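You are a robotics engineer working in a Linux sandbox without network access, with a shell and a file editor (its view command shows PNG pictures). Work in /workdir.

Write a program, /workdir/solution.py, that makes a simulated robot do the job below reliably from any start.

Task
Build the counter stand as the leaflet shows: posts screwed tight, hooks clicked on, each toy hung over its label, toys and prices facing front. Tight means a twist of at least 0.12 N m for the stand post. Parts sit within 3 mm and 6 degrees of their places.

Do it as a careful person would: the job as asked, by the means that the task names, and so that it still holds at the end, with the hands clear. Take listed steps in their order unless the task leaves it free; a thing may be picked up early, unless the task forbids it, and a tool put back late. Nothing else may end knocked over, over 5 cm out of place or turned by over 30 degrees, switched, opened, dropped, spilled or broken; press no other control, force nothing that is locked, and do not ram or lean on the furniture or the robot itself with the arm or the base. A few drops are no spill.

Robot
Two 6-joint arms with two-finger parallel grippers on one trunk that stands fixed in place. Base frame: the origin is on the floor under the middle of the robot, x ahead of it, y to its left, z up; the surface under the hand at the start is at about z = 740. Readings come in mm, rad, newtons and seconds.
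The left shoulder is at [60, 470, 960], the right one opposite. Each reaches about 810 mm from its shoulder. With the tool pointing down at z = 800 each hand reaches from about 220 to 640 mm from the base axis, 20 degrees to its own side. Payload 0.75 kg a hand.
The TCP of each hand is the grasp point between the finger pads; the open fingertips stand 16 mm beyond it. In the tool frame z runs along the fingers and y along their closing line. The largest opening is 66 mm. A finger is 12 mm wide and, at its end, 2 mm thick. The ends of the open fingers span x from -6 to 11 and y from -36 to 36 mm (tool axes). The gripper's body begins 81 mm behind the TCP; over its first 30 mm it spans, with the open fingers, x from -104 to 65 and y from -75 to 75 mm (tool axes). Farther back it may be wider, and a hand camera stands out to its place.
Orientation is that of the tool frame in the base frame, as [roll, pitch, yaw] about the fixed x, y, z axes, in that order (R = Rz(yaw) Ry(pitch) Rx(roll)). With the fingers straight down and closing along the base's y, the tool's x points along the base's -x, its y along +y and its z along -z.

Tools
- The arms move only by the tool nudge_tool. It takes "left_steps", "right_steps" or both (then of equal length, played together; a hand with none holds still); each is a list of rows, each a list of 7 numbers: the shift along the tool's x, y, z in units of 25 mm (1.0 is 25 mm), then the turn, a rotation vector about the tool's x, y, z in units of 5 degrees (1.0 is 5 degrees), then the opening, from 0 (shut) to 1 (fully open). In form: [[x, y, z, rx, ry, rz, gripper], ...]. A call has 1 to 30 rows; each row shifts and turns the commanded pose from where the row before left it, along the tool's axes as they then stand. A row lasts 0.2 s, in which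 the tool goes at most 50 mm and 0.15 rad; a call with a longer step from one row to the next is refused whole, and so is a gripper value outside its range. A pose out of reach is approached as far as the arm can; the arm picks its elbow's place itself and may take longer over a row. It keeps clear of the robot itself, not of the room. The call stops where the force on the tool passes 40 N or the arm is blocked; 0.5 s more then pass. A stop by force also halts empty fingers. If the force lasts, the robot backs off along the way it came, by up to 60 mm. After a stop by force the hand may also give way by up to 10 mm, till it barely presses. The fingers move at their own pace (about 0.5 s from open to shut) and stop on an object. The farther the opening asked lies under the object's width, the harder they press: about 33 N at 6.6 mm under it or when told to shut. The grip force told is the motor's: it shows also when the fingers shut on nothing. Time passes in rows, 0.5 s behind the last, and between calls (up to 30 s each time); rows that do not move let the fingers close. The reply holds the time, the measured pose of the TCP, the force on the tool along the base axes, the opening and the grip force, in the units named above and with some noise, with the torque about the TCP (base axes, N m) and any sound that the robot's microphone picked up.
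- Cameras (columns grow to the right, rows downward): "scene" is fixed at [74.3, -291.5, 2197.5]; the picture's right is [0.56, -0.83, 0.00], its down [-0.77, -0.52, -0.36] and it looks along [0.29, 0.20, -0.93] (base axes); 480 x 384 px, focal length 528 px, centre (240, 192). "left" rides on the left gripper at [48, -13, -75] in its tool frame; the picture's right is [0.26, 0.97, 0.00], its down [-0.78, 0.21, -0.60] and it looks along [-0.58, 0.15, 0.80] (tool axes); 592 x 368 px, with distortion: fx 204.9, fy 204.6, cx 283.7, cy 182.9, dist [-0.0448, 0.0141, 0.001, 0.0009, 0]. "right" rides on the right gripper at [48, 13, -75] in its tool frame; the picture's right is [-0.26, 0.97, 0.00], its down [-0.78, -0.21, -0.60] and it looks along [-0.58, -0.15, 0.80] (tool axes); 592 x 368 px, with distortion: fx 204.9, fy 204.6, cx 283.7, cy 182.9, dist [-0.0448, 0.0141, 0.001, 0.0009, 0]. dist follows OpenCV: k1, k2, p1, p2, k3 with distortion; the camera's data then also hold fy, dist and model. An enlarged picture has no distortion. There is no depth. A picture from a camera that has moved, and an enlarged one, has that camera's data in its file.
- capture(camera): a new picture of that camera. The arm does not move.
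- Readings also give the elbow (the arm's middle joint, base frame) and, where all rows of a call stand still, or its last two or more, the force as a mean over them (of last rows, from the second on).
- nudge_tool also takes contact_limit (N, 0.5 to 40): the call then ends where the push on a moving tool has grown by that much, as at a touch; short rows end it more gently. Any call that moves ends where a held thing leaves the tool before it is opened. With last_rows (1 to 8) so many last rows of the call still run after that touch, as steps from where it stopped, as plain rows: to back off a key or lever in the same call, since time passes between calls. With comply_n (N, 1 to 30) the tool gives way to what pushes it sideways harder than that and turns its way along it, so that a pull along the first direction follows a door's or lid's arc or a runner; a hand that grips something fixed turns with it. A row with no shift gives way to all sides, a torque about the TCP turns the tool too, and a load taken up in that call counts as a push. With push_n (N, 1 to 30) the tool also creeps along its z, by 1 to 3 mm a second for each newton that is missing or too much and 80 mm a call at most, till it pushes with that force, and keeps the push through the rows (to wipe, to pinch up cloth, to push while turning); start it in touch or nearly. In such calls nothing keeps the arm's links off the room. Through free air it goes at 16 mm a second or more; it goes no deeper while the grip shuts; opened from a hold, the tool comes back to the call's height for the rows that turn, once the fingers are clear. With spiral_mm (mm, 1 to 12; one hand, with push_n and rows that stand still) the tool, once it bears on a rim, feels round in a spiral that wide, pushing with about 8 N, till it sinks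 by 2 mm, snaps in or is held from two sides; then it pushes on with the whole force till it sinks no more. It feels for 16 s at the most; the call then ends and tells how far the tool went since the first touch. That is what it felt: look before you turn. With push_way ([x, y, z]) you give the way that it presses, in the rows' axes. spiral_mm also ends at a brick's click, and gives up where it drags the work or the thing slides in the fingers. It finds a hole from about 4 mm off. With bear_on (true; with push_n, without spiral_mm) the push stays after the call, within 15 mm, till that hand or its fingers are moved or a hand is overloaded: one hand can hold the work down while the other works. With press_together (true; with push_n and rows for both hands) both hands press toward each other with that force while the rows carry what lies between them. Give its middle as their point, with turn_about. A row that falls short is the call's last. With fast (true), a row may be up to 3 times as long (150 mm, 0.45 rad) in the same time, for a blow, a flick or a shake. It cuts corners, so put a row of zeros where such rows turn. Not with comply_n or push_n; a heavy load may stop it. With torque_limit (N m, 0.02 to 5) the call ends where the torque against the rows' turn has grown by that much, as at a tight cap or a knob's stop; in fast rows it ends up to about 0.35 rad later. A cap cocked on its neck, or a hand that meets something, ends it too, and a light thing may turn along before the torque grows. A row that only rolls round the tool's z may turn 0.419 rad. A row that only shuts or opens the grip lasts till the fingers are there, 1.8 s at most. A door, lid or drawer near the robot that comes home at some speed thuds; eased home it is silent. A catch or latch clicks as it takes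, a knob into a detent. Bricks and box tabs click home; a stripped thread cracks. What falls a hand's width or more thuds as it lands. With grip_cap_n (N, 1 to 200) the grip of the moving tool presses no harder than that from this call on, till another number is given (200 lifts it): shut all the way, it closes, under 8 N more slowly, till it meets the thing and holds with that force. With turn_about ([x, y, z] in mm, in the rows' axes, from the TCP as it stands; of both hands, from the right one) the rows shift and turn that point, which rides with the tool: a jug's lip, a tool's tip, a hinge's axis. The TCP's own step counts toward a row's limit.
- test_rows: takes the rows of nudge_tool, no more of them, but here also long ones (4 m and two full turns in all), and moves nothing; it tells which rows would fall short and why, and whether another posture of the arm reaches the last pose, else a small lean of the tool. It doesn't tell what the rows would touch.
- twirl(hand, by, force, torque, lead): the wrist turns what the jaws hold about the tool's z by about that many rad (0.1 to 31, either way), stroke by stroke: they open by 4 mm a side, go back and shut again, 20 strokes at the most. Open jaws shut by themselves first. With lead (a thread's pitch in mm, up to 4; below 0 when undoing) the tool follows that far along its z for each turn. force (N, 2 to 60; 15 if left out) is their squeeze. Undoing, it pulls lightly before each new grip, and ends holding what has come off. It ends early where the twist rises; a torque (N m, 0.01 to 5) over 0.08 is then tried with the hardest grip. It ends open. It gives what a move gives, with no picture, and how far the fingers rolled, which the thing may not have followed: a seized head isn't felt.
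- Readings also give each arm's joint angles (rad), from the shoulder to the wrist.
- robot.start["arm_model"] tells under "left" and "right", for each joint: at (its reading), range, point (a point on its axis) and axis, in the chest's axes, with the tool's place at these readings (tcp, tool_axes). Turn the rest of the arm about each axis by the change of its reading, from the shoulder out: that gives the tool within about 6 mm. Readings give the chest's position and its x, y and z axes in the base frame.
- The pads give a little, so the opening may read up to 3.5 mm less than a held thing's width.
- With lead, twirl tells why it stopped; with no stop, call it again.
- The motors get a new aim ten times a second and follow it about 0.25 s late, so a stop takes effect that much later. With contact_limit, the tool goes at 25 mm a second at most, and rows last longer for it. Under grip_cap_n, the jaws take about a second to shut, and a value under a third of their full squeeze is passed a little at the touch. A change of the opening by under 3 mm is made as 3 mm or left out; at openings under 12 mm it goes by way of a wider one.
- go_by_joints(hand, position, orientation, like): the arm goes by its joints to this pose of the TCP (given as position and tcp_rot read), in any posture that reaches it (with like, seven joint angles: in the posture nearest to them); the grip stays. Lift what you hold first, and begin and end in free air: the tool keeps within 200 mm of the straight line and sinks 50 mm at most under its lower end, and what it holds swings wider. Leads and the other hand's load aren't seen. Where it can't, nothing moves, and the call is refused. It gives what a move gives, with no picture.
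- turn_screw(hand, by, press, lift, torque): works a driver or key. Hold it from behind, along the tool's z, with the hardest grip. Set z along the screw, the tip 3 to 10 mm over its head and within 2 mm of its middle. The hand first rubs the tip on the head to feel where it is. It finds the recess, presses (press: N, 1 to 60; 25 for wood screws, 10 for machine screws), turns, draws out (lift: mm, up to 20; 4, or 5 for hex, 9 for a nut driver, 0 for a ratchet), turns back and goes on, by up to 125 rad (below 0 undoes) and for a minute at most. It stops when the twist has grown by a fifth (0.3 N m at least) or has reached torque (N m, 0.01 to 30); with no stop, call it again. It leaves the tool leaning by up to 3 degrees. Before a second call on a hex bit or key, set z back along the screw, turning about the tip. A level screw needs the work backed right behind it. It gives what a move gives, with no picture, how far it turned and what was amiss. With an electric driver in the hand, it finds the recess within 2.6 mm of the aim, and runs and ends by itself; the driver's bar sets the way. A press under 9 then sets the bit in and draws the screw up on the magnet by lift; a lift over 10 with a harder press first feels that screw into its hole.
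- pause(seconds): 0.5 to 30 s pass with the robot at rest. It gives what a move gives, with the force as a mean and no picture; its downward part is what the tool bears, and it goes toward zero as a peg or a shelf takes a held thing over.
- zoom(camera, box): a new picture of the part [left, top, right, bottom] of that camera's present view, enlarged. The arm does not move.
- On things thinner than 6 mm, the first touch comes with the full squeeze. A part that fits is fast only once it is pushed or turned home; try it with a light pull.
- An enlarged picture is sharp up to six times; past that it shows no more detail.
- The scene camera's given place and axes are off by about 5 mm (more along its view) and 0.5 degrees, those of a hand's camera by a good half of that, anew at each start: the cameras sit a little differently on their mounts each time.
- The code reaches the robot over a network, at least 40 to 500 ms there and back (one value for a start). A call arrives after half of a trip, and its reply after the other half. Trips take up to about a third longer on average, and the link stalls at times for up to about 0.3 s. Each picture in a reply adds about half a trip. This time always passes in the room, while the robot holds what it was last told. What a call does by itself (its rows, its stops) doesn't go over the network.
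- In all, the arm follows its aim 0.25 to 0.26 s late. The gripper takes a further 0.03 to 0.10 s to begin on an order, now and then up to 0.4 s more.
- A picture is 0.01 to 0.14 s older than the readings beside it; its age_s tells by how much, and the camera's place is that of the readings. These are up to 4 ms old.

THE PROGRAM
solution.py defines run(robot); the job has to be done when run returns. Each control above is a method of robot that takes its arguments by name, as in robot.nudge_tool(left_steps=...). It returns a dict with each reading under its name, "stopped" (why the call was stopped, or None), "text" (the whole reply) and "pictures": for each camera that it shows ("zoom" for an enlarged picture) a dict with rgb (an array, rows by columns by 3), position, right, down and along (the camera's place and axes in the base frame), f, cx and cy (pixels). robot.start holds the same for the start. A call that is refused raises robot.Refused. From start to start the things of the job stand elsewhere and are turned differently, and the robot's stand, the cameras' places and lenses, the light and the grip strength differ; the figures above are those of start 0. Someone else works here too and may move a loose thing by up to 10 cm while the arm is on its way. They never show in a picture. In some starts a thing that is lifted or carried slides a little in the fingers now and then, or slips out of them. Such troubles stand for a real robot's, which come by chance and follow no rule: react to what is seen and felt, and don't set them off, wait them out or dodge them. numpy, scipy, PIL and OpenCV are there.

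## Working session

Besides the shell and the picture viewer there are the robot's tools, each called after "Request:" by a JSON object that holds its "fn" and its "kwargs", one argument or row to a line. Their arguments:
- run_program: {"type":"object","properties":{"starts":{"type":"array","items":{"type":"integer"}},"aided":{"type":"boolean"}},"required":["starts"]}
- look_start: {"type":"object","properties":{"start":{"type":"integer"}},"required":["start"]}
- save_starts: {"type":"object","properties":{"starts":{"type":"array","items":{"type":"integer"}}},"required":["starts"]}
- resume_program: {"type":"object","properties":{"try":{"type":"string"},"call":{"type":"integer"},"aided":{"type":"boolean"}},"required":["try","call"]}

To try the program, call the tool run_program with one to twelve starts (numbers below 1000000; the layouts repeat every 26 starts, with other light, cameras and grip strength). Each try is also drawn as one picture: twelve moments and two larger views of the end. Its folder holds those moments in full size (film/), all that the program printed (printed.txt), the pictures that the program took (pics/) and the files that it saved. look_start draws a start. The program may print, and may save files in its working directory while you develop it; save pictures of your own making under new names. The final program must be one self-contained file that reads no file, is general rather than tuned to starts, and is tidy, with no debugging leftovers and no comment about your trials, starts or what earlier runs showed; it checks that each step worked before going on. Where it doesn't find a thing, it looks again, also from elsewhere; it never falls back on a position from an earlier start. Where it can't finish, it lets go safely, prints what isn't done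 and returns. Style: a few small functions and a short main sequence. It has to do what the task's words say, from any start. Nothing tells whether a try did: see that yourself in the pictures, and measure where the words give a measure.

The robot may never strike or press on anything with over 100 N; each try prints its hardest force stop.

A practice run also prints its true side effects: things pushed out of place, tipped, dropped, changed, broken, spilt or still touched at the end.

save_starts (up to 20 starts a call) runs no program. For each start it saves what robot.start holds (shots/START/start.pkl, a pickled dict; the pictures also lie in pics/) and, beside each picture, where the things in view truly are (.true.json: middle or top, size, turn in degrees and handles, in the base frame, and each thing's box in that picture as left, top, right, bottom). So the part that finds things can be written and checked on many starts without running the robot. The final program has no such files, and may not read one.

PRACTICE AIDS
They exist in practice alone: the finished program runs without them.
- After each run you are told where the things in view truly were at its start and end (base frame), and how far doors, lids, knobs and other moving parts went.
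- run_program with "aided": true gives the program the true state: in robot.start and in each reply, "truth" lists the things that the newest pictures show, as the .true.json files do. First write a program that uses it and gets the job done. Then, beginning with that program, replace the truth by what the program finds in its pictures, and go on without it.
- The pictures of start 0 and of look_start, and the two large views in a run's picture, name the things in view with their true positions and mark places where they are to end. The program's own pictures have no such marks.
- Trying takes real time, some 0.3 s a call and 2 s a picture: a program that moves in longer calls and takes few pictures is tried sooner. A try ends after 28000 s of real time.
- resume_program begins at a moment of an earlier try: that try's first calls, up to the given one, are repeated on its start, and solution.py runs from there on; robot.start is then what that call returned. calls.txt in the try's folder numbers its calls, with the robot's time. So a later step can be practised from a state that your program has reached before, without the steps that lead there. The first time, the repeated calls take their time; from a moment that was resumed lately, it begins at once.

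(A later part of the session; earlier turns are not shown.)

```bash
cd /workdir; wc -l src/*; cat src/80_handling*
```

```text
    31 src/00_head.py
    67 src/10_geometry.py
   156 src/20_shapes.py
   101 src/30_belief.py
   191 src/40_vision.py
    57 src/45_print.py
   385 src/50_arm.py
   130 src/60_world.py
   234 src/65_survey.py
   170 src/70_kinds.py
   426 src/80_handling.py
   103 src/85_fastening.py
   176 src/87_towing.py
   102 src/90_main.py
  2329 total
# --------------------------------------------------------------------------------- picking, handing over, setting in

NUDGE = scatter((1.5, 1.5, 0), (0, 0, 0.4))
SLIP = scatter((7, 1.5, 7), (6, 9, 6))
SWINGS = pose(10 * Z, np.arange(-100, 101, 20)[:, None] * DEG * Y) @ pose(-10 * Z)


def pick_costs(world, part, obstacles):
    """The cost of each grip on a part that lies on the table, by arm, skew, turn and grip, and the tool poses."""
    kind, skews = part.kind, part.kind.skews[:, None, None]
    tips = part.pose @ kind.grips @ pose(8 * Z)
    axes = {CARDS: X, BARS: kind.grips[..., 0, :3]}.get(kind, tips[..., 2, :3])
    tools = tips @ pose(turn=skews[..., None] * axes) @ pose(-8 * Z)
    steps = [tools @ BACK, tools @ pose(-20 * Z), tools, pose(40 * Z) @ tools]
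    for least in (0.8, -4):  # Where there is no other way, the fingers may brush against things.
        costs = np.array([arm.effort(steps, obstacles, opening_for(kind.widths + 16 * abs(skews)), least)
                          for arm in world.arms]) + 10 * (least < 0)
        if costs.min() < np.inf:
            break
    return costs + kind.costs + (2 if kind is CARDS else 8) * abs(skews), tools


def seat_costs(arm, part, grips, widths, least=0.8):
    """The cost of setting a part into its seat with each of some grips."""
    tools, obstacles = [step @ grips for step in part.way(25)], arm.world.obstacles(part)
    return arm.effort(tools + [tools[-1] @ BACK], obstacles, opening_for(widths), least)


def costs_to_go(world, part):
    """For each arm and grip, the least cost of getting the part into its seat, by handovers if need be."""
    kind = part.kind
    costs = np.array([seat_costs(arm, part, kind.grips, kind.widths).min(0) for arm in world.arms]) + kind.costs
    for _ in range(3):
        costs = np.minimum(costs, (kind.handovers + costs[::-1, None]).min(2))
    return costs


def reach_for(arm, body, grip, opening):
    """Brings the open fingers round a body, looking on the way whether it is still there."""
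    world = arm.world
    arm.open_to(opening)
    arm.travel(arm.solve(body.pose @ grip @ BACK))
    body.loosen(NUDGE, pose(body.middle))
    for back in (45, 18):
        arm.settle(body.pose @ grip @ pose(-back * Z), within=back / 12)
        seen = world.look(arm.camera, (body.pose @ grip)[:3, 3], 75, body)[0] or world.glimpse(body)
        if not seen and body not in arm.other.carried:
            body.known = False
            raise Mishap(f"the {body.name} is not where it was")
        if norm(turn_of(inv(arm.tool.pose) @ body.pose @ grip)) > 25 * DEG:
            raise Mishap(f"the {body.name} lies another way round")
    arm.settle(body.pose @ grip, within=1.8)


def close_on(arm, part, grip, width):
    opening = arm.opening
    arm.grip(0)
    note('GRIP', part.name, width, arm.width, arm.squeeze)  # DEV
    if not arm.has_hold(width) or arm.width > opening - 6:
        part.known = part in arm.other.carried
        let_go(arm, width)
        raise Mishap(f"the fingers missed the {part.name}")
    part.put(arm.tool, inv(grip), scatter((2.5, 1, 2.5), (3, 4, 3)), arm.tool.pose)
    arm.held = part


def let_go(arm, width=0):
    arm.release()
    arm.grip(opening_for(max(width, arm.width + 1)))
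    arm.glide(arm.tool.pose @ BACK, free=False)


def leave_on_table(arm, part):
    part.put(None, part.pose, scatter(4, 3), pose(part.middle))
    let_go(arm)
    part.known = part.kind is not CARDS and arm.world.glimpse(part)


def is_buried(world, part):
    others = [(other.shape, other.pose) for other in world.parts if other.known and other is not part]
    return clearance(moved(drop_way(12, 18, 24, 30) @ part.pose, part.kind.balls), others).min() < -2


def pull(arm, part, rise):
    """Draws a held part over the table, clear of other things and by choice toward the arm."""
    shifts = pose(np.linspace(0.2, 1, 9)[:, None, None] * (75 * compass(24) + rise * Z))
    gaps = clearance(moved(shifts @ part.pose, part.kind.balls), arm.world.things(part), 10)
    costs = arm.effort(shifts @ arm.tool.pose, arm.obstacles(), arm.width) - gaps.sum(0)
    costs += norm(apply(shifts[-1], part.middle) - arm.shoulder[:3, 3], axis=1).clip(550) / 10
    note('PULL', costs.argmin(), costs.min())  # DEV
    if costs.min() < np.inf:
        arm.glide(shifts[-1, costs.argmin()] @ arm.tool.pose, 8, free=False)


def lift(arm, part):
    """Takes a part back out of its seat, or else straight up."""
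    if part.at_seat:
        for step in part.way(10)[-2::-1]:
            if part.lag(-1) < norm((step - part.way()[-1])[:3, 3]):
                arm.glide(pose((step - part.pose)[:3, 3]) @ arm.tool.pose, 8, free=False)
        return
    arm.glide(pose(40 * Z) @ arm.tool.pose, free=False)


def pick(world, part, later):
    """Picks a part up, minding what each arm and grip will cost `later`. Returns the arm."""
    if not part.known:
        locate(world, part)
    kind, (costs, tools) = part.kind, pick_costs(world, part, world.obstacles())
    may_slide = len(part.approaches) < 6 and part.pose[2, 2] > 0.9
    after_sliding = np.min(later) + 6 * np.any(later) if may_slide else np.inf
    costs += np.where(kind.costs < MAKESHIFT, later * np.ones((2, 1)), after_sliding)[:, None, None]
    approaches = (tools @ BACK)[..., :3, 3]
    costs += sum(5 * np.exp(-norm(approaches - tried, axis=-1) / 40) for tried in part.approaches)
    side, skew, turn, grip = np.unravel_index(costs.argmin(), costs.shape)
    note('PICK', part.name, side, skew, turn, grip, costs.min().round(1), np.isfinite(costs).sum(), kind.grips[0, grip, :3, 3], kind.grips[0, grip, :3, 2])  # DEV
    if costs.min() == np.inf:
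        raise NoWay(f"no hand gets at the {part.name}")
    arm, angle, width = world.arms[side], kind.skews[skew], kind.widths[grip]
    part.approaches += (approaches[skew, turn, grip],)
    arm.other.park()
    reach_for(arm, part, inv(part.pose) @ tools[skew, turn, grip], opening_for(width + 16 * abs(angle)))
    lay, neighbours = part.pose, {card: inv(part.pose) @ card.pose for card in world.cards_touching(part)}
    buried = not part.at_seat and (bool(neighbours) or is_buried(world, part))
    close_on(arm, part, kind.grips[turn, grip], width)
    if kind.costs[grip] >= MAKESHIFT:
        pull(arm, part, 2)
        leave_on_table(arm, part)
        return pick(world, part, later)
    if buried:
        pull(arm, part, 10)
    lift(arm, part)
    for card, beside in neighbours.items():
        if not (abs(beside[1, 3]) < 5 and beside[1, 1] > 0.995 and comes_along(arm, card, beside)):
            card.put(None, lay @ beside, scatter(8, 5))
            world.glimpse(card)
    return arm


def comes_along(arm, card, beside):
    """Whether a card that lay flush beside the held one is wedged into it."""
    world, held, camera = arm.world, arm.held, arm.other.camera
    card.put(held, beside, scatter(6, 6))
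    held.loosen(SLIP, arm.tool.pose)
    card.hang_on(arm.tool)
    with contextlib.suppress(NoWay):
        arm.travel(meeting(arm, card, facing(130 * Y, -Y, X), WIDEST)[0])
        for aside in (0, 0.5):
            world.view(arm.other, [held.middle, card.middle], card.pose[:3, 1] + RANDOM.normal(0, aside, 3), 280)
            picture = world.snap(camera, (held.middle + card.middle) / 2, 150)
            world.measure(camera, picture, held, 0.7)
            if world.measure(camera, picture, card, 0.7):
                note('CLING', twist_of(inv(held.pose @ beside) @ card.pose))  # DEV
                return True
    note('CLING', False)  # DEV
    return False


def fetch(world, part, later=0):
    """Gets a part into a hand, and has the other hand pull off what clings to it. Returns the arm."""
    arm = world.holder(part) or pick(world, part, later)
    for card in 3 * arm.carried:
        if card is not part and card in arm.carried and hand_over(arm, card) is not arm:
            put_down(arm.other)
    return arm


def meeting(giver, part, grip, width):
    """The giver's joint angles at which the other hand best takes the part with this grip, and the cost."""
    taker, count = giver.other, 2500
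    places = RANDOM.uniform((300, -160, 860), (520, 160, 1120), (count, 3))
    gives = facing(places, RANDOM.normal((0.3, -giver.sign, -0.3), 0.6, (count, 3)), RANDOM.normal(0, 1, (count, 3)))
    takes = gives @ part.local @ grip
    ease = np.minimum(leeway(giver.solve(gives)), leeway(taker.solve(takes)))
    gives, takes = (tools[np.argsort(-ease)[:250]] for tools in (gives, takes))
    obstacles = giver.world.obstacles(*giver.carried)
    costs = giver.effort([gives, gives @ BACK], obstacles, giver.width, 22) + gives[:, 2, 3] / 100
    costs += taker.effort([takes, takes @ BACK], obstacles, width, 22)
    costs += np.where(clearance(moved(gives, giver.load()), obstacles) > 22, 0, np.inf)
    swinging = abs(np.cross(giver.load()[:, :3].mean(0) - 12 * Z, gives[:, 2, :3])[:, 1])
    costs += norm(giver.solve(gives) - giver.joints, axis=1) / 4 + (swinging / 50) ** 2
    return giver.solve(gives[costs.argmin()]), costs.min()


def hand_over(giver, part, later=0):
    """Passes a part to the other hand, unless it turns out to have swung. Returns the arm that then holds it."""
    world, taker, kind = giver.world, giver.other, part.kind
    beside = {card: inv(part.local) @ card.local for card in giver.carried if card is not part}
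    costs = kind.handover_costs(inv(part.local), giver.width, [(CARD, placed) for placed in beside.values()]) + later
    options = []
    for turn, grip in zip(*np.unravel_index(np.argsort(costs, axis=None)[:12], costs.shape)):
        joints, cost = meeting(giver, part, kind.grips[turn, grip], kind.widths[grip])
        options.append((cost + costs[turn, grip], joints, kind.grips[turn, grip], kind.widths[grip]))
    cost, joints, grip, width = min(options, key=lambda option: option[0])
    note('HANDOVER', part.name, costs.min().round(1), np.array([o[0] for o in options]).round(), grip[:3, 3], grip[:3, 2])  # DEV
    if cost == np.inf:
        raise NoWay(f"the {part.name} cannot be handed over")
    taker.park()
    giver.travel(joints)
    _, closing, ahead, place = (part.pose @ grip)[:3].T
    if not examine(giver, part, [part.middle], closing * np.sign(closing @ (taker.tool.pose[:3, 3] - place)) - ahead):
        for card, placed in beside.items():
            card.local = part.local @ placed
        return giver
    reach_for(taker, part, grip, opening_for(width))
    close_on(taker, part, inv(part.pose) @ taker.tool.pose, width)
    if part is giver.held:
        let_go(giver)
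    else:
        pull_apart(world)
    return taker


def pull_apart(world):
    """Parts two wedged cards, one in each hand, by a light and steady pull."""
    starts, gained = [arm.tool.pose for arm in world.arms], 0
    way = unit((starts[1] - starts[0])[:3, 3])
    for _ in range(60):
        for arm, start, side in zip(world.arms, starts, both(1)):
            arm.follow([arm.goal, arm.solve(pose(side * (gained / 2 + 17) * way) @ start)], 5, free=False)
        world.call("pause", seconds=10)
        gained = np.diff([(arm.tool.pose - start)[:3, 3] @ way for arm, start in zip(world.arms, starts)])[0]
        note('APART', gained, *(arm.force for arm in world.arms))  # DEV
        if gained > 75:
            return
    raise Mishap("the cards do not come apart")


def examine(arm, part, spots, way, tools=()):
    """Measures how a part lies in the fingers, from where the other hand is not in the way of some tool poses.

    Returns whether it lies about as it was believed to.
    """
    world, camera, radius, believed = arm.world, arm.other.camera, part.shape.radius, part.local
    kept_free = [shape for tool in tools for shape in arm.shapes(arm.solve(tool))]
    part.loosen(scatter((3, 0.3, 3), (1, 6, 1)), arm.tool.pose)
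    for widely in (False, True, True):
        world.view(arm.other, np.array(spots), way, 120 + radius + 40 * widely, kept_free)
        picture = world.snap(camera, part.middle, 25 + radius * (1 + widely))
        if widely:
            world.choose(camera, picture, part, [(arm.tool, swung, SLIP, arm.tool.pose) for swung in SWINGS @ believed])
        if world.measure(camera, picture, part):
            world.look(arm.camera, part.middle, 25 + radius, part)
            return part.shape.mismatch(believed, part.local) < 20 * DEG
        part.local = believed
        spots, way = [*spots, part.middle], unit(way) + RANDOM.normal(0, 0.5, 3)
    put_down(arm)
    raise Mishap(f"the {part.name} does not show in the fingers")


def resting_poses(arm, part, count=30000):
    """Random poses on the table, with their costs, in which a held part nearly rests and the hand stays above it."""
    tilts = RANDOM.normal(0, (1, 1, 0), (800, 3)) * RANDOM.uniform(-0.1, 1, (800, 1)).clip(0)
    rests = RANDOM.integers(3 if part.kind in (BARS, HOOKS) else 2, size=len(tilts))
    places, hand = pose(turn=tilts) @ part.shape.rests[rests], hand_balls(opening_for(arm.width + 8))
    places[:, 2, 3] += arm.world.base.pose[2, 3] + 1 - apply(places, np.vstack(part.shape.ends))[..., 2].min(1)
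    clear = clearance(moved(places @ inv(part.local), hand), FURNITURE[:1]) > 0
    costs = np.where(clear, (10 if part.kind in (CARDS, HOOKS) else 30) * norm(tilts, axis=1) + 3 * rests, np.inf)
    chosen, yaws = RANDOM.choice(np.argsort(costs)[:30], count), RANDOM.uniform(0, 2 * np.pi, (count, 1))
    places = pose(RANDOM.uniform((230, -520, 0), (780, 660, 0), (count, 3)), yaws * Z) @ places[chosen]
    in_reach = leeway(arm.solve(places @ inv(part.local))) > 0.15
    return places[in_reach], costs[chosen][in_reach]


def put_down(arm, reserved=()):
    """Lays the held part on a free spot of the table."""
    world, part = arm.world, arm.held
    balls, (places, costs) = part.kind.balls, resting_poses(arm, part)
    things = [*world.things(*arm.carried), *world.stand_to_be(world.base.pose), *reserved]
    for every, count in ((len(balls) // 8, 1500), (2, 500)):
        gaps = clearance(moved(places, balls[::every]), things + FURNITURE[1:] + world.brinks, 45)
        kept = np.argsort(np.where(gaps > 5, costs - gaps / 3, np.inf))[:count]
        places, costs, gaps = places[kept], costs[kept], gaps[kept]
    tools, opening = places @ inv(part.local), opening_for(arm.width + 8)
    costs += np.where(gaps > 5, -gaps / 3, np.inf)
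    costs += arm.effort([pose(50 * Z) @ tools, tools, tools @ BACK], FURNITURE + things, opening, 0)
    if costs.min() == np.inf:
        raise NoWay(f"there is no room to put the {part.name} down")
    note('DOWN', part.name, np.isfinite(costs).sum(), costs.min().round(1), gaps[costs.argmin()].round(), places[costs.argmin(), :3, 3].round(), places[costs.argmin(), 2, :3].round(2))  # DEV
    arm.other.park()
    arm.travel(arm.solve(pose(50 * Z) @ tools[costs.argmin()]))
    arm.glide(tools[costs.argmin()], 6, free=False)
    leave_on_table(arm, part)


def carry_to_seat(arm, part):
    """Brings a held part before its seat, by handovers if need be. Returns the arm that then holds it."""
    world, turns = arm.world, part.kind.turns
    for _ in range(7):
        costs = seat_costs(arm, part, turns @ inv(part.local), arm.width, -1)
        note('SEAT', costs.min().round(1))  # DEV
        if costs.min() == np.inf:
            arm = hand_over(arm, part, costs_to_go(world, part)[world.arms.index(arm.other)])
            continue
        part.relabel(inv(turns[costs.argmin()]))
        arm.other.park()
        arm.travel(arm.solve(part.way(25)[0] @ inv(part.local)))
        tools, front = part.way() @ inv(part.local), [0, -0.7 * arm.sign, 0.4] - world.base.pose[:3, 1]
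        steady = examine(arm, part, apply(part.way()[0], part.kind.spots), front, [*tools[[0, -1]], tools[-1] @ BACK])
        if steady and seat_costs(arm, part, inv(part.local)[None], arm.width, -1) < np.inf:
            return arm
    raise Mishap(f"no grip gets the {part.name} to its seat")


def line_up(arm, part):
    """Brings a held part, by sight, to where its way into the seat begins."""
    world, spots = arm.world, part.kind.spots
    world.base.loosen(NUDGE)
    if not world.glimpse(world.base):
        raise Mishap("the base is not where it was")
    for cameras in ([arm.other.camera, world.scene], [arm.other.camera, arm.camera, world.scene]):
        for spot, camera in itertools.product(apply(part.way()[0], spots), cameras):
            world.look(camera, spot, 70, part, *part.mates)
        arm.settle(part.way()[0] @ inv(part.local), apply(part.local, spots))


def lag_at(arm, part, step):
    """Looks how far a held part lags behind a step of its way."""
    part.loosen(scatter((3, 0.3, 3), (1, 3, 1)), arm.tool.pose)
    arm.world.base.loosen(NUDGE / 4)
    for camera in (arm.other.camera, arm.camera):
        arm.world.look(camera, part.middle, part.shape.radius + 25, part, *part.mates)
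    note('STEP', step, misfit(part), arm.force)  # DEV
    return part.lag(step)


def slide_in(arm, part):
    """Slides a part home. Where it sticks, it is coaxed on by pushing and wiggling."""
    kind, spot = part.kind, part.kind.spots.mean(0)
    for step, ahead in enumerate(unit(np.diff(part.way()[:, :3, 3], axis=0)), 1):
        arm.glide(part.way()[step] @ inv(part.local), 5, free=False)
        forces = [kind.force, kind.force / 2]
        while (lag := lag_at(arm, part, step)) > (2.2 if kind is CARDS else kind.jam / 2) and forces:
            force, short = forces.pop(), apply(part.way()[step] - part.pose, spot) @ ahead
            if kind is CARDS and short < 4.5:  # The hook does not guide a card, so the hand has to.
                arm.settle(part.way()[step] @ inv(part.local), apply(part.local, spot))
            else:
                arm.press(force * ahead, apply(part.pose, spot), 2)
        if lag > kind.jam:
            return


def leave_in_seat(arm, part):
    """Lets go of a part that is in far enough to drop home, and else takes it back out. Returns whether it was in."""
    if part.lag(-1 if part.kind is CARDS else 1) > part.kind.jam:
        lift(arm, part)
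        return False
    part.take_as_seated()
    let_go(arm)
    return True


def set_in(arm, part):
    for _ in range(3):
        line_up(arm, part)
        slide_in(arm, part)
        if leave_in_seat(arm, part):
            return
    raise Mishap(f"the {part.name} jams")


def looks_seated(world, part, slack):
    """Looks, from several sides if need be, whether a part sits in its seat. None if it does not show at all."""
    radius, verdict = part.shape.radius, None
    for way in (None, (0.5, -1, 0.5), (-0.5, -1, 0.7), (0, -1, 0.3)):
        part.loosen(scatter(2, 100 / radius), pose(part.middle))
        world.base.loosen(NUDGE)
        if way:
            arm = world.free_arm(part.middle)
            arm.other.park()
            world.view(arm, part.middle, world.base.pose[:3, :3] @ way, 140 + radius)
        cameras = [arm.camera for arm in world.arms
                   if arm.camera.covers(part.middle) and norm(arm.camera.pose[:3, 3] - part.middle) < 300 + radius]
        if cameras and part.kind is CARDS:  # It may have been brushed round on its hook.
            world.choose(cameras[0], world.snap(cameras[0], part.middle, radius + 40), part,
                         [(part.host, part.seat @ pose(turn=yaw * DEG * Z), scatter(3, (2, 3, 2 + abs(yaw) / 8)))
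                          for yaw in (0, -30, 30, -48, 48)])
        seen = [world.look(camera, part.middle, radius + 40, *part.mates, part)[-1] for camera in cameras]
        if any(seen) and (verdict := part.sits(slack)):
            break
    return verdict


def check_seated(world, part):
    if not (verdict := looks_seated(world, part, part.kind.slack)):
        part.hang_on(None)
        part.known, part.done = verdict is not None, False
        raise Mishap(f"the {part.name} does not sit in its seat")


def recover(arm, dropped):
    """After a mishap, frees a hand from the stand, and notes it if the part that it held is gone."""
    if part := arm.held:
        at_seat = part.at_seat
        if dropped or not arm.has_hold(part.kind.widths.min()):
            if at_seat:
                part.take_as_seated()
            arm.release()
        elif at_seat:
            leave_in_seat(arm, part)
    if not arm.held and arm.opening == 0:
        arm.grip(opening_for(arm.width))


def attempt(world, step, *arguments):
    """Whether a step worked. If not, the empty hands draw back and what may have moved is no longer trusted."""
    try:
        step(world, *arguments)
        return True
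    except (Mishap, ValueError, IndexError, cv2.error) as mishap:
        print("Mishap:", mishap)
        if not isinstance(mishap, Mishap): note('CRASH', traceback.format_exc())  # DEV
        dropped = "left the tool" in str(mishap)
        note('MISHAP', mishap, [arm.width for arm in world.arms])  # DEV
    for arm in world.arms:
        with contextlib.suppress(Mishap):
            recover(arm, dropped)
    for arm in 2 * sorted(world.arms, key=lambda arm: arm.held is not None):
        with contextlib.suppress(Mishap):
            arm.park()
    with contextlib.suppress(Mishap):
        locate(world, world.base)
        for rack in [body for body in world.bodies if body.known and body.shape in RACKS]:
            rack.loosen(16 * NUDGE)
            world.look(world.scene, rack.middle, rack.shape.radius + 30, rack)
    return False
```

```bash
cd /workdir; cat src/90_main* src/65_survey*
```

```text
# --------------------------------------------------------------------------------------------------------- the job

PATIENCE = 7


def lay_out(world):
    """Lists the things on the table, each part with its seat."""
    part = functools.partial(Part, world.belief)
    base = world.base = Body(world.belief, "base", BASE)
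    posts = [part(2, "post", POSTS, base, pose((x, 42, 12))) for x in STUDS]
    bar = part(3, "bar", BARS, base, pose((0, 42, 154)), posts)
    hooks = [part(4, "hook", HOOKS, bar, pose((x, -11.75, 22), 1.5 * DEG * X)) for x in SLOTS]
    hanging = pose((0, -38, -13), 6 * DEG * X) @ pose(-47 * Z)
    cards = [part(step, "toy card", CARDS, hook, hanging) for step, hook in zip((5, 5, 6, 6), hooks)]
    prices = [part(7, "price holder", PRICES, hook, pose((0, -81.35, 13.2))) for hook in hooks]
    header = part(8, "header", HEADERS, base, pose((0, 42, 208)), [*posts, bar])
    leaflet, *racks = Body(world.belief, "leaflet", LEAFLET), *(Body(world.belief, "rack", rack) for rack in RACKS)
    world.parts = [*posts, bar, *hooks, *cards, *prices, header]
    world.bodies = [base, leaflet, header, bar, *racks, *posts, *cards, *prices, *hooks]


def explore(world):
    world.wanted.update(world.bodies)
    for arm in world.arms:
        with contextlib.suppress(NoWay):
            arm.glide(pose(max(1100 - arm.tool.pose[2, 3], 20) * Z) @ arm.tool.pose, free=False)
    locate(world, world.base)
    calibrate(world, 430, [(-0.3, 0.4, 1), (-0.7, 0.1, 1), (-0.3, 0.8, 1)])
    find(world, [body for body in world.bodies if not body.known])


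def next_part(world):
    """The part whose turn it is. Each card is first given to the hook over its label."""
    hooks, cards = ([part for part in world.parts if part.kind is kind] for kind in (HOOKS, CARDS))
    looks = [card.looks[0] * np.ones(len(hooks)) for card in cards]
    for card, slot in zip(cards, linear_sum_assignment(looks, maximize=True)[1]):
        card.host, card.step = hooks[slot], 5 + slot // 2
    return min((part for part in world.parts if not part.done), default=None, key=lambda part: (
        part.step, not world.holder(part), not part.at_seat, part.tries // 2, world.bodies.index(part.host)))


def install(world, part):
    """Gets a part from wherever it is into its seat, and fastens it."""
    if not world.base.known:
        locate(world, world.base)
    if any(arm.held not in (None, part) for arm in world.arms):
        withdraw(world)
    if part.parent is not (host := part.host):
        arm = carry_to_seat(fetch(world, part, costs_to_go(world, part)), part)
        if next_part(world) is not part or part.host is not host:
            raise Mishap("the card belongs on another hook")
        world.heard = ""
        set_in(arm, part)
    if not part.turned:
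        check_seated(world, part)
    if part.kind is POSTS:
        screw_tight(world, part)
    if part.kind is HOOKS:
        click_on(world, part)
    part.put(part.host, part.seat, scatter((1, 0.3, 0.3), (1.5, 1, 1)) if part.kind is HOOKS else scatter(0.2, 0.15))
    part.done = True


def assemble(world, last_step):
    """Whether all parts up to a step of the leaflet could be put on."""
    while (part := next_part(world)) and part.step <= last_step:
        if part.tries == PATIENCE:
            return False
        checkpoint(world, str(DBG.n)); note('INSTALL', part.name, world.parts.index(part), part.tries)  # DEV
        if attempt(world, install, part):
            continue
        part.tries += 1
        gaps = {other: norm(other.middle - part.middle) for other in world.loose_parts if other is not part}
        if part.tries == 4:
            attempt(world, withdraw)
        elif part in world.loose_parts and part.tries in (3, 5) and min(gaps.values(), default=np.inf) < 130:
            clear_away(world, min(gaps, key=gaps.get))
    return True


def build(world):
    if bad_for_posts(world.base.pose) > 45:
        place_base(world)
    attempt(world, calibrate, 240, [(-1, 0.2, 1), (-0.6, 1, 0.6), (-1, -0.3, 0.5), (0, 0, 1), (-1, 0.5, 0.4)])
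    make_room(world, [world.base.pose])
    if assemble(world, 7) and bad_for_header(world.base.pose) > 60:
        place_base(world)
    assemble(world, 8)
    for part in [part for part in world.parts if part.done and part.kind in (CARDS, PRICES)]:
        attempt(world, check_seated, part)
    assemble(world, 8)


def run(robot):
    world = World(robot)
    lay_out(world)
    if any(attempt(world, explore) for _ in range(3)):
        checkpoint(world, 'seen'); report(world)  # DEV
        build(world)
    any(attempt(world, withdraw) for _ in range(3))
    missing = [part.name for part in world.parts if not part.done]
    print("Not done: " + ", ".join(missing) if missing else "The stand is built.")
# -------------------------------------------------------------------------------------------- searching the table

WORKPLACE = (200, -580), (830, 700)
CONVINCING = {PRICE: 0.55, BAR: 0.55} | dict.fromkeys(RACKS, 0.36)  # How much of the outline has to show.


def tiles(low, high, side):
    """The middles of tiles, at most so wide, that cover a stretch of the table."""
    return box(*(np.linspace(a, b, 1 + 2 * int(np.ceil((b - a) / side)))[1::2] for a, b in zip(low, high)), [TABLE])


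class PlanView(Picture):
    """A stretch of the table as a camera would see it looking straight down, stitched at 1 mm a pixel.

    A view `on_base` serves to find what lies on the base, where colours are of no help.
    """

    def __init__(self, world, camera, low, high, on_base=False):
        self.pose, self.stretch, self.on_base = facing(camera.pose[:3, 3], -Z, -X), (low, high), on_base
        low, high = np.subtract(low, (50, 130)), np.add(high, 130)
        size = (high - low)[::-1].astype(int)
        on_table = np.array([[0, -1, high[0]], [-1, 0, high[1]], [0, 0, TABLE], [0, 0, 1]])
        total = np.zeros((*size[::-1], 4), "f4")
        for spot in filter(camera.covers, tiles(low, high, 320)):
            picture = world.snap(camera, spot, 230)
            weight = np.outer(*(np.hanning(count) for count in picture.size[::-1]))[..., None] ** 2
            lens = np.r_[np.c_[np.eye(2) * picture.focal, picture.centre], [Z]]
            total += cv2.warpPerspective(np.dstack([picture.rgb * weight, weight]).astype("f4"),
                                         lens @ inv(camera.pose)[:3] @ on_table, size,
                                         flags=cv2.WARP_INVERSE_MAP | cv2.INTER_LINEAR)
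        x, y, z = np.r_[high, TABLE] - self.pose[:3, 3]
        super().__init__({"rgb": (total[..., :3] / (total[..., 3:] + 1e-20)).astype("u1"), "f": -z, "cx": y + 0.5,
                          "cy": x + 0.5})
        self.taken = self.covered(world.screens(camera, *world.bodies)) | (total[..., 3] == 0)
        outline = high - self.find_table()[:, 0, ::-1]
        self.brinks = [(BRINK, facing((-a * c, -b * c, 0), Z, (a, b, 0))) for a, b, c in ConvexHull(outline).equations]
        for thing in world.things(on_base and world.base):
            self.explain(*thing)

    def find_table(self):
        """Takes the commonest colour for the table's. Returns the table's outline, beyond which nothing counts."""
        colour = np.log(cv2.GaussianBlur(self.rgb.astype("f4"), (0, 0), 0.8) + 8)
        shade = colour.mean(2)
        chroma = colour - shade[..., None]
        sample = RANDOM.choice(chroma[~self.taken], 1000)
        alike = norm(sample[:, None] - sample, axis=2) < 0.05
        self.tint = 1.41 * norm(chroma - sample[alike[alike.sum(1).argmax()]].mean(0), axis=2)
        table = (self.tint < 0.09) & ~self.taken
        table = cv2.erode((table & (shade > np.median(shade[table]) - 0.45)).astype("u1"), np.ones((7, 7)))
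        outline = cv2.convexHull(cv2.findNonZero(table))
        self.taken |= cv2.fillConvexPoly(table, outline, 1) == 0
        return outline

    def covered(self, screens):
        """Which pixels the screens (shape, pose in the room) take up."""
        pixels = np.dstack(np.meshgrid(*((np.arange(n // 4) + 0.5) * n / (n // 4) - 0.5 for n in self.size)))
        points = apply(self.pose, np.insert(np.vstack(pixels) - self.centre, 2, self.focal, 1))
        mask = hidden(points, self.pose[:3, 3], screens, 4).reshape(pixels.shape[:2])
        return cv2.resize(mask.astype("f4"), self.size) > 0.4

    def likeness(self, shape):
        return (0.5 + np.minimum(self.tint - shape.tint[0], shape.tint[1] - self.tint) / 0.08).clip(0, 1)

    def explain(self, shape, placed):
        """Marks the pixels of a known thing, but not pale things that lie on a rack."""
        covered = self.covered([(shape, placed)])
        inner = cv2.erode(covered.astype("u1"), np.ones((17, 17))) * (shape in RACKS)
        self.taken |= covered & (self.tint > np.where(inner, WARM[0], PALE[0]))

    def evidence(self, shape, scale):
        """The edge maps, followed by a map of what may be the shape and one of what may be something else."""
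        inside = 255 * self.likeness(shape)
        layers = np.dstack([inside, 255 - inside, 0 * inside]).astype("u1")
        if self.on_base:
            layers[:] = 205, 205, 0
        layers[self.taken] = 110, 230, 255
        layers = cv2.resize(layers, None, fx=1 / scale, fy=1 / scale, interpolation=cv2.INTER_AREA)
        inside, outside, _ = cv2.split(cv2.dilate(layers, np.ones((3, 3))))
        return np.r_[np.where(layers[..., 2] > 200, self.edges(scale) // 2 + 60, self.edges(scale)), [inside, outside]]

    def rate(self, windows, scale, shape, placed):
        """(score, pose) by the edges on a shape's outline and the colours on both sides of it."""
        eye = inv(placed)[:3, 3]
        points, ways = shape.outline(eye, 130 if scale > 1 else 250)
        beside = points + unit(np.cross(ways, points - eye)) * np.resize([-6, 1.4, 6, -1.4], (len(points), 1))
        on = shape.hides(2 * beside - eye, eye, 0)
        score, placed = self.slide(windows, scale, placed, (points, self.directions(placed, points, ways)),
                                   (beside[on], -2), (beside[~on], -1))
        return score * min(0.45 + 2 * on.mean(), 1), placed

    def proposals(self, shape):
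        """(score, pose in the view) of the shape in each way that it can rest, at its best place in each tile."""
        scale, results = int(np.clip(shape.radius / 40, 2, 6)), []
        maps = self.evidence(shape, scale)
        for rest in pose(12 * self.on_base * Z) @ shape.rests:
            corners = apply(rest, np.vstack(shape.ends))
            side = np.clip(7 * scale * (self.focal / corners[:, 2].max() - 1), 50, 220)
            circle = 2 * np.pi / (len(shape.turns) if rest[2, 2] > 0.99 else 1)
            yaws = np.arange(0, circle, 2.5 * scale / norm(corners[:, :2], axis=1).max())
            windows = windows_on(maps, int(side / 2 / scale) + 2)
            results += [self.rate(windows, scale, shape, placed) for placed in
                        np.vstack(inv(self.pose) @ pose(tiles(*self.stretch, side), yaws[:, None, None] * Z) @ rest)]
        return sorted(results, key=lambda result: -result[0])

    def candidates(self, body, things, least):
        """Yields, for one place after another, the poses in which a body like this one may lie there."""
        shape, eye, back = body.shape, self.pose[:3, 3], inv(self.pose)
        left = [(1, back @ placed @ slot) for rack, placed in things for slot in STOWED.get((rack, shape), ())]
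        left += self.proposals(shape)
        screens = [(CARD, back @ pose(6 * Z) @ placed) for thing, placed in things if thing is CARD]
        for _ in range(20):
            if not left or left[0][0] < least:
                return
            places = self.project(apply(np.array([placed for _, placed in left]), shape.middle))
            near, best, poses = norm(places - places[0], axis=1) < shape.radius / 2.5, left[0][0], []
            for score, placed in itertools.compress(left, near):
                if score > 0.8 * best and len(poses) < 6 and all(shape.mismatch(placed, kept) > 0.4 for kept in poses):
                    poses.append(placed)
            stowed = best == 1
            left = left[1:] if stowed else list(itertools.compress(left, ~near))
            for _ in range(0 if stowed else 2):
                poses = [self.fit(shape, placed, body.doubt(self.pose @ placed, eye), screens).pose for placed in poses]
            windows = windows_on(self.evidence(shape, 1), 5 if stowed else 1)
            scores = [self.rate(windows, 1, shape, placed)[0] for placed in poses]
            note('CAND', body.name, round(best, 2), np.round(scores, 2), apply(self.pose @ poses[0], shape.middle).round())  # DEV
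            poses = [self.pose @ poses[k] for k in np.argsort(scores)[::-1]]
            outline = apply(poses[0], shape.outline(apply(inv(poses[0]), eye), 100)[0])
            if max(scores) > (0.25 if stowed else least) and hidden(outline, eye, things, 2).mean() < 0.75:
                yield poses


def confirm(world, body, poses, eye):
    """Looks closely, from two sides, whether a body lies in one of these poses."""
    shape, centre = body.shape, apply(poses[0], body.shape.middle)
    arm = world.free_arm(centre)
    arm.other.park()
    body.looks, placed, shares = Body.looks, poses[0], []
    homeward, across = unit((arm.shoulder[:3, 3] - centre) * [1, 1, 0]), -arm.sign * Y
    while np.count_nonzero(shares) < 2:
        normal = placed[:3, np.argmin(shape.high - shape.low)]
        across = -across if abs(normal[2]) > 0.8 else -np.sign(normal @ across) * unit(normal * [1, 1, 0])
        spots = (centre + apply(placed, box(*zip(shape.low, shape.high)))) / 2
        world.view(arm, spots, 0.4 * homeward + 1.4 * across + 2 * Z + normal[2] * normal, 150 + shape.radius)
        picture = world.snap(arm.camera, centre, shape.radius + 30)
        if not shares:
            world.choose(arm.camera, picture, body, [(None, guess, body.doubt(guess, eye)) for guess in poses])
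            placed = body.pose
        shares.append(world.measure(arm.camera, picture, body, CONVINCING.get(shape, 0.5)))
        if shares.count(0) > len(shares) / 2:
            return False
    printed = body.looks.max() > {CARD: 0, PRICE: 0.55 if sum(shares) < 1.65 else 0}.get(shape, -1)
    twin = any(other.known and other.shape is shape and norm(other.middle - body.middle) < 8 for other in world.bodies)
    return printed and not twin and body.raise_onto_table() < 11


def clear_view(world):
    """Takes the arms out of the scene camera's view of the table."""
    for arm in world.arms:
        arm.park()
    for arm in world.arms:
        with contextlib.suppress(NoWay):
            arm.duck(world.scene.pose[:3, 3], tiles(*WORKPLACE, 50))


def plan_views(world, near):
    """Yields views of the table: the scene camera's, and then those of the hands, beginning near a place."""
    clear_view(world)
    view = PlanView(world, world.scene, *WORKPLACE)
    world.brinks = view.brinks
    yield view
    if world.base.known and world.wanted <= set(world.parts):
        corners = apply(world.base.pose, np.vstack(BASE.ends))[:, :2]
        yield PlanView(world, world.scene, corners.min(0), corners.max(0), on_base=True)
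    for spot in sorted(tiles(*WORKPLACE, 330), key=lambda spot: norm(spot - near)):
        arm = world.free_arm(spot)
        arm.other.park()
        with contextlib.suppress(NoWay):
            world.view(arm, spot, (-0.3, 0, 1), 430)
            yield PlanView(world, arm.camera, spot[:2] - 190, spot[:2] + 190)


def spot_in(world, view, bodies, least):
    """Looks in a plan view for some bodies of the same shape."""
    for poses in view.candidates(bodies[0], world.things(), least):
        body, eye = bodies[0], view.pose[:3, 3]
        with contextlib.suppress(NoWay):
            body.known = confirm(world, body, poses, eye)
            # A card that this one covers in part may have been misread.
            for card in world.cards_touching(body) if body.known else ():
                confirm(world, card, [card.pose], eye)
        note('CONFIRM', body.name, body.known, body.middle)  # DEV
        if body.known:
            view.explain(body.shape, bodies.pop(0).pose)
        if not bodies:
            return


def find(world, bodies):
    """Searches the table for the bodies. Till they are found, the hands keep higher than they may stand."""
    for body in bodies:
        body.known = False
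    world.wanted.update(bodies)
    try:
        for view in plan_views(world, bodies[0].middle):
            keep_plan(world, view)  # DEV
            for least, shape in itertools.product((0.53, 0.34), dict.fromkeys(body.shape for body in bodies)):
                if missing := [body for body in bodies if body.shape is shape and not body.known]:
                    spot_in(world, view, missing, least - 0.15 if shape in (LEAFLET, BAR, *RACKS) else least)
            if all(body.known for body in bodies):
                return True
        return False
    finally:
        world.wanted -= set(bodies)


def locate(world, body):
    """Makes sure where a body is that may have moved."""
    body.loosen(scatter((3, 3, 0), (0, 0, 1)), pose(body.middle))
    if not (body.known and world.glimpse(body) or find(world, [body])):
        raise Mishap(f"the {body.name} is nowhere to be seen")


def calibrate(world, distance, ways):
    """Lets each hand look at the base from these directions, and at its own fingertips."""
    base, spots = world.base, box(both(100), both(40), [30])
    for arm in world.arms:
        arm.other.park()
        for way in ways:
            with contextlib.suppress(NoWay):
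                world.view(arm, apply(base.pose, spots), np.multiply(way, [1, arm.sign, 1]), distance)
                world.look(arm.camera, base.middle, 70 + 0.4 * distance, base)
        world.measure(arm.camera, world.snap(arm.camera, arm.tool.pose[:3, 3], 45), arm.tips, 0.4)
    clear_view(world)
    world.look(world.scene, base.middle, 220, base)
```

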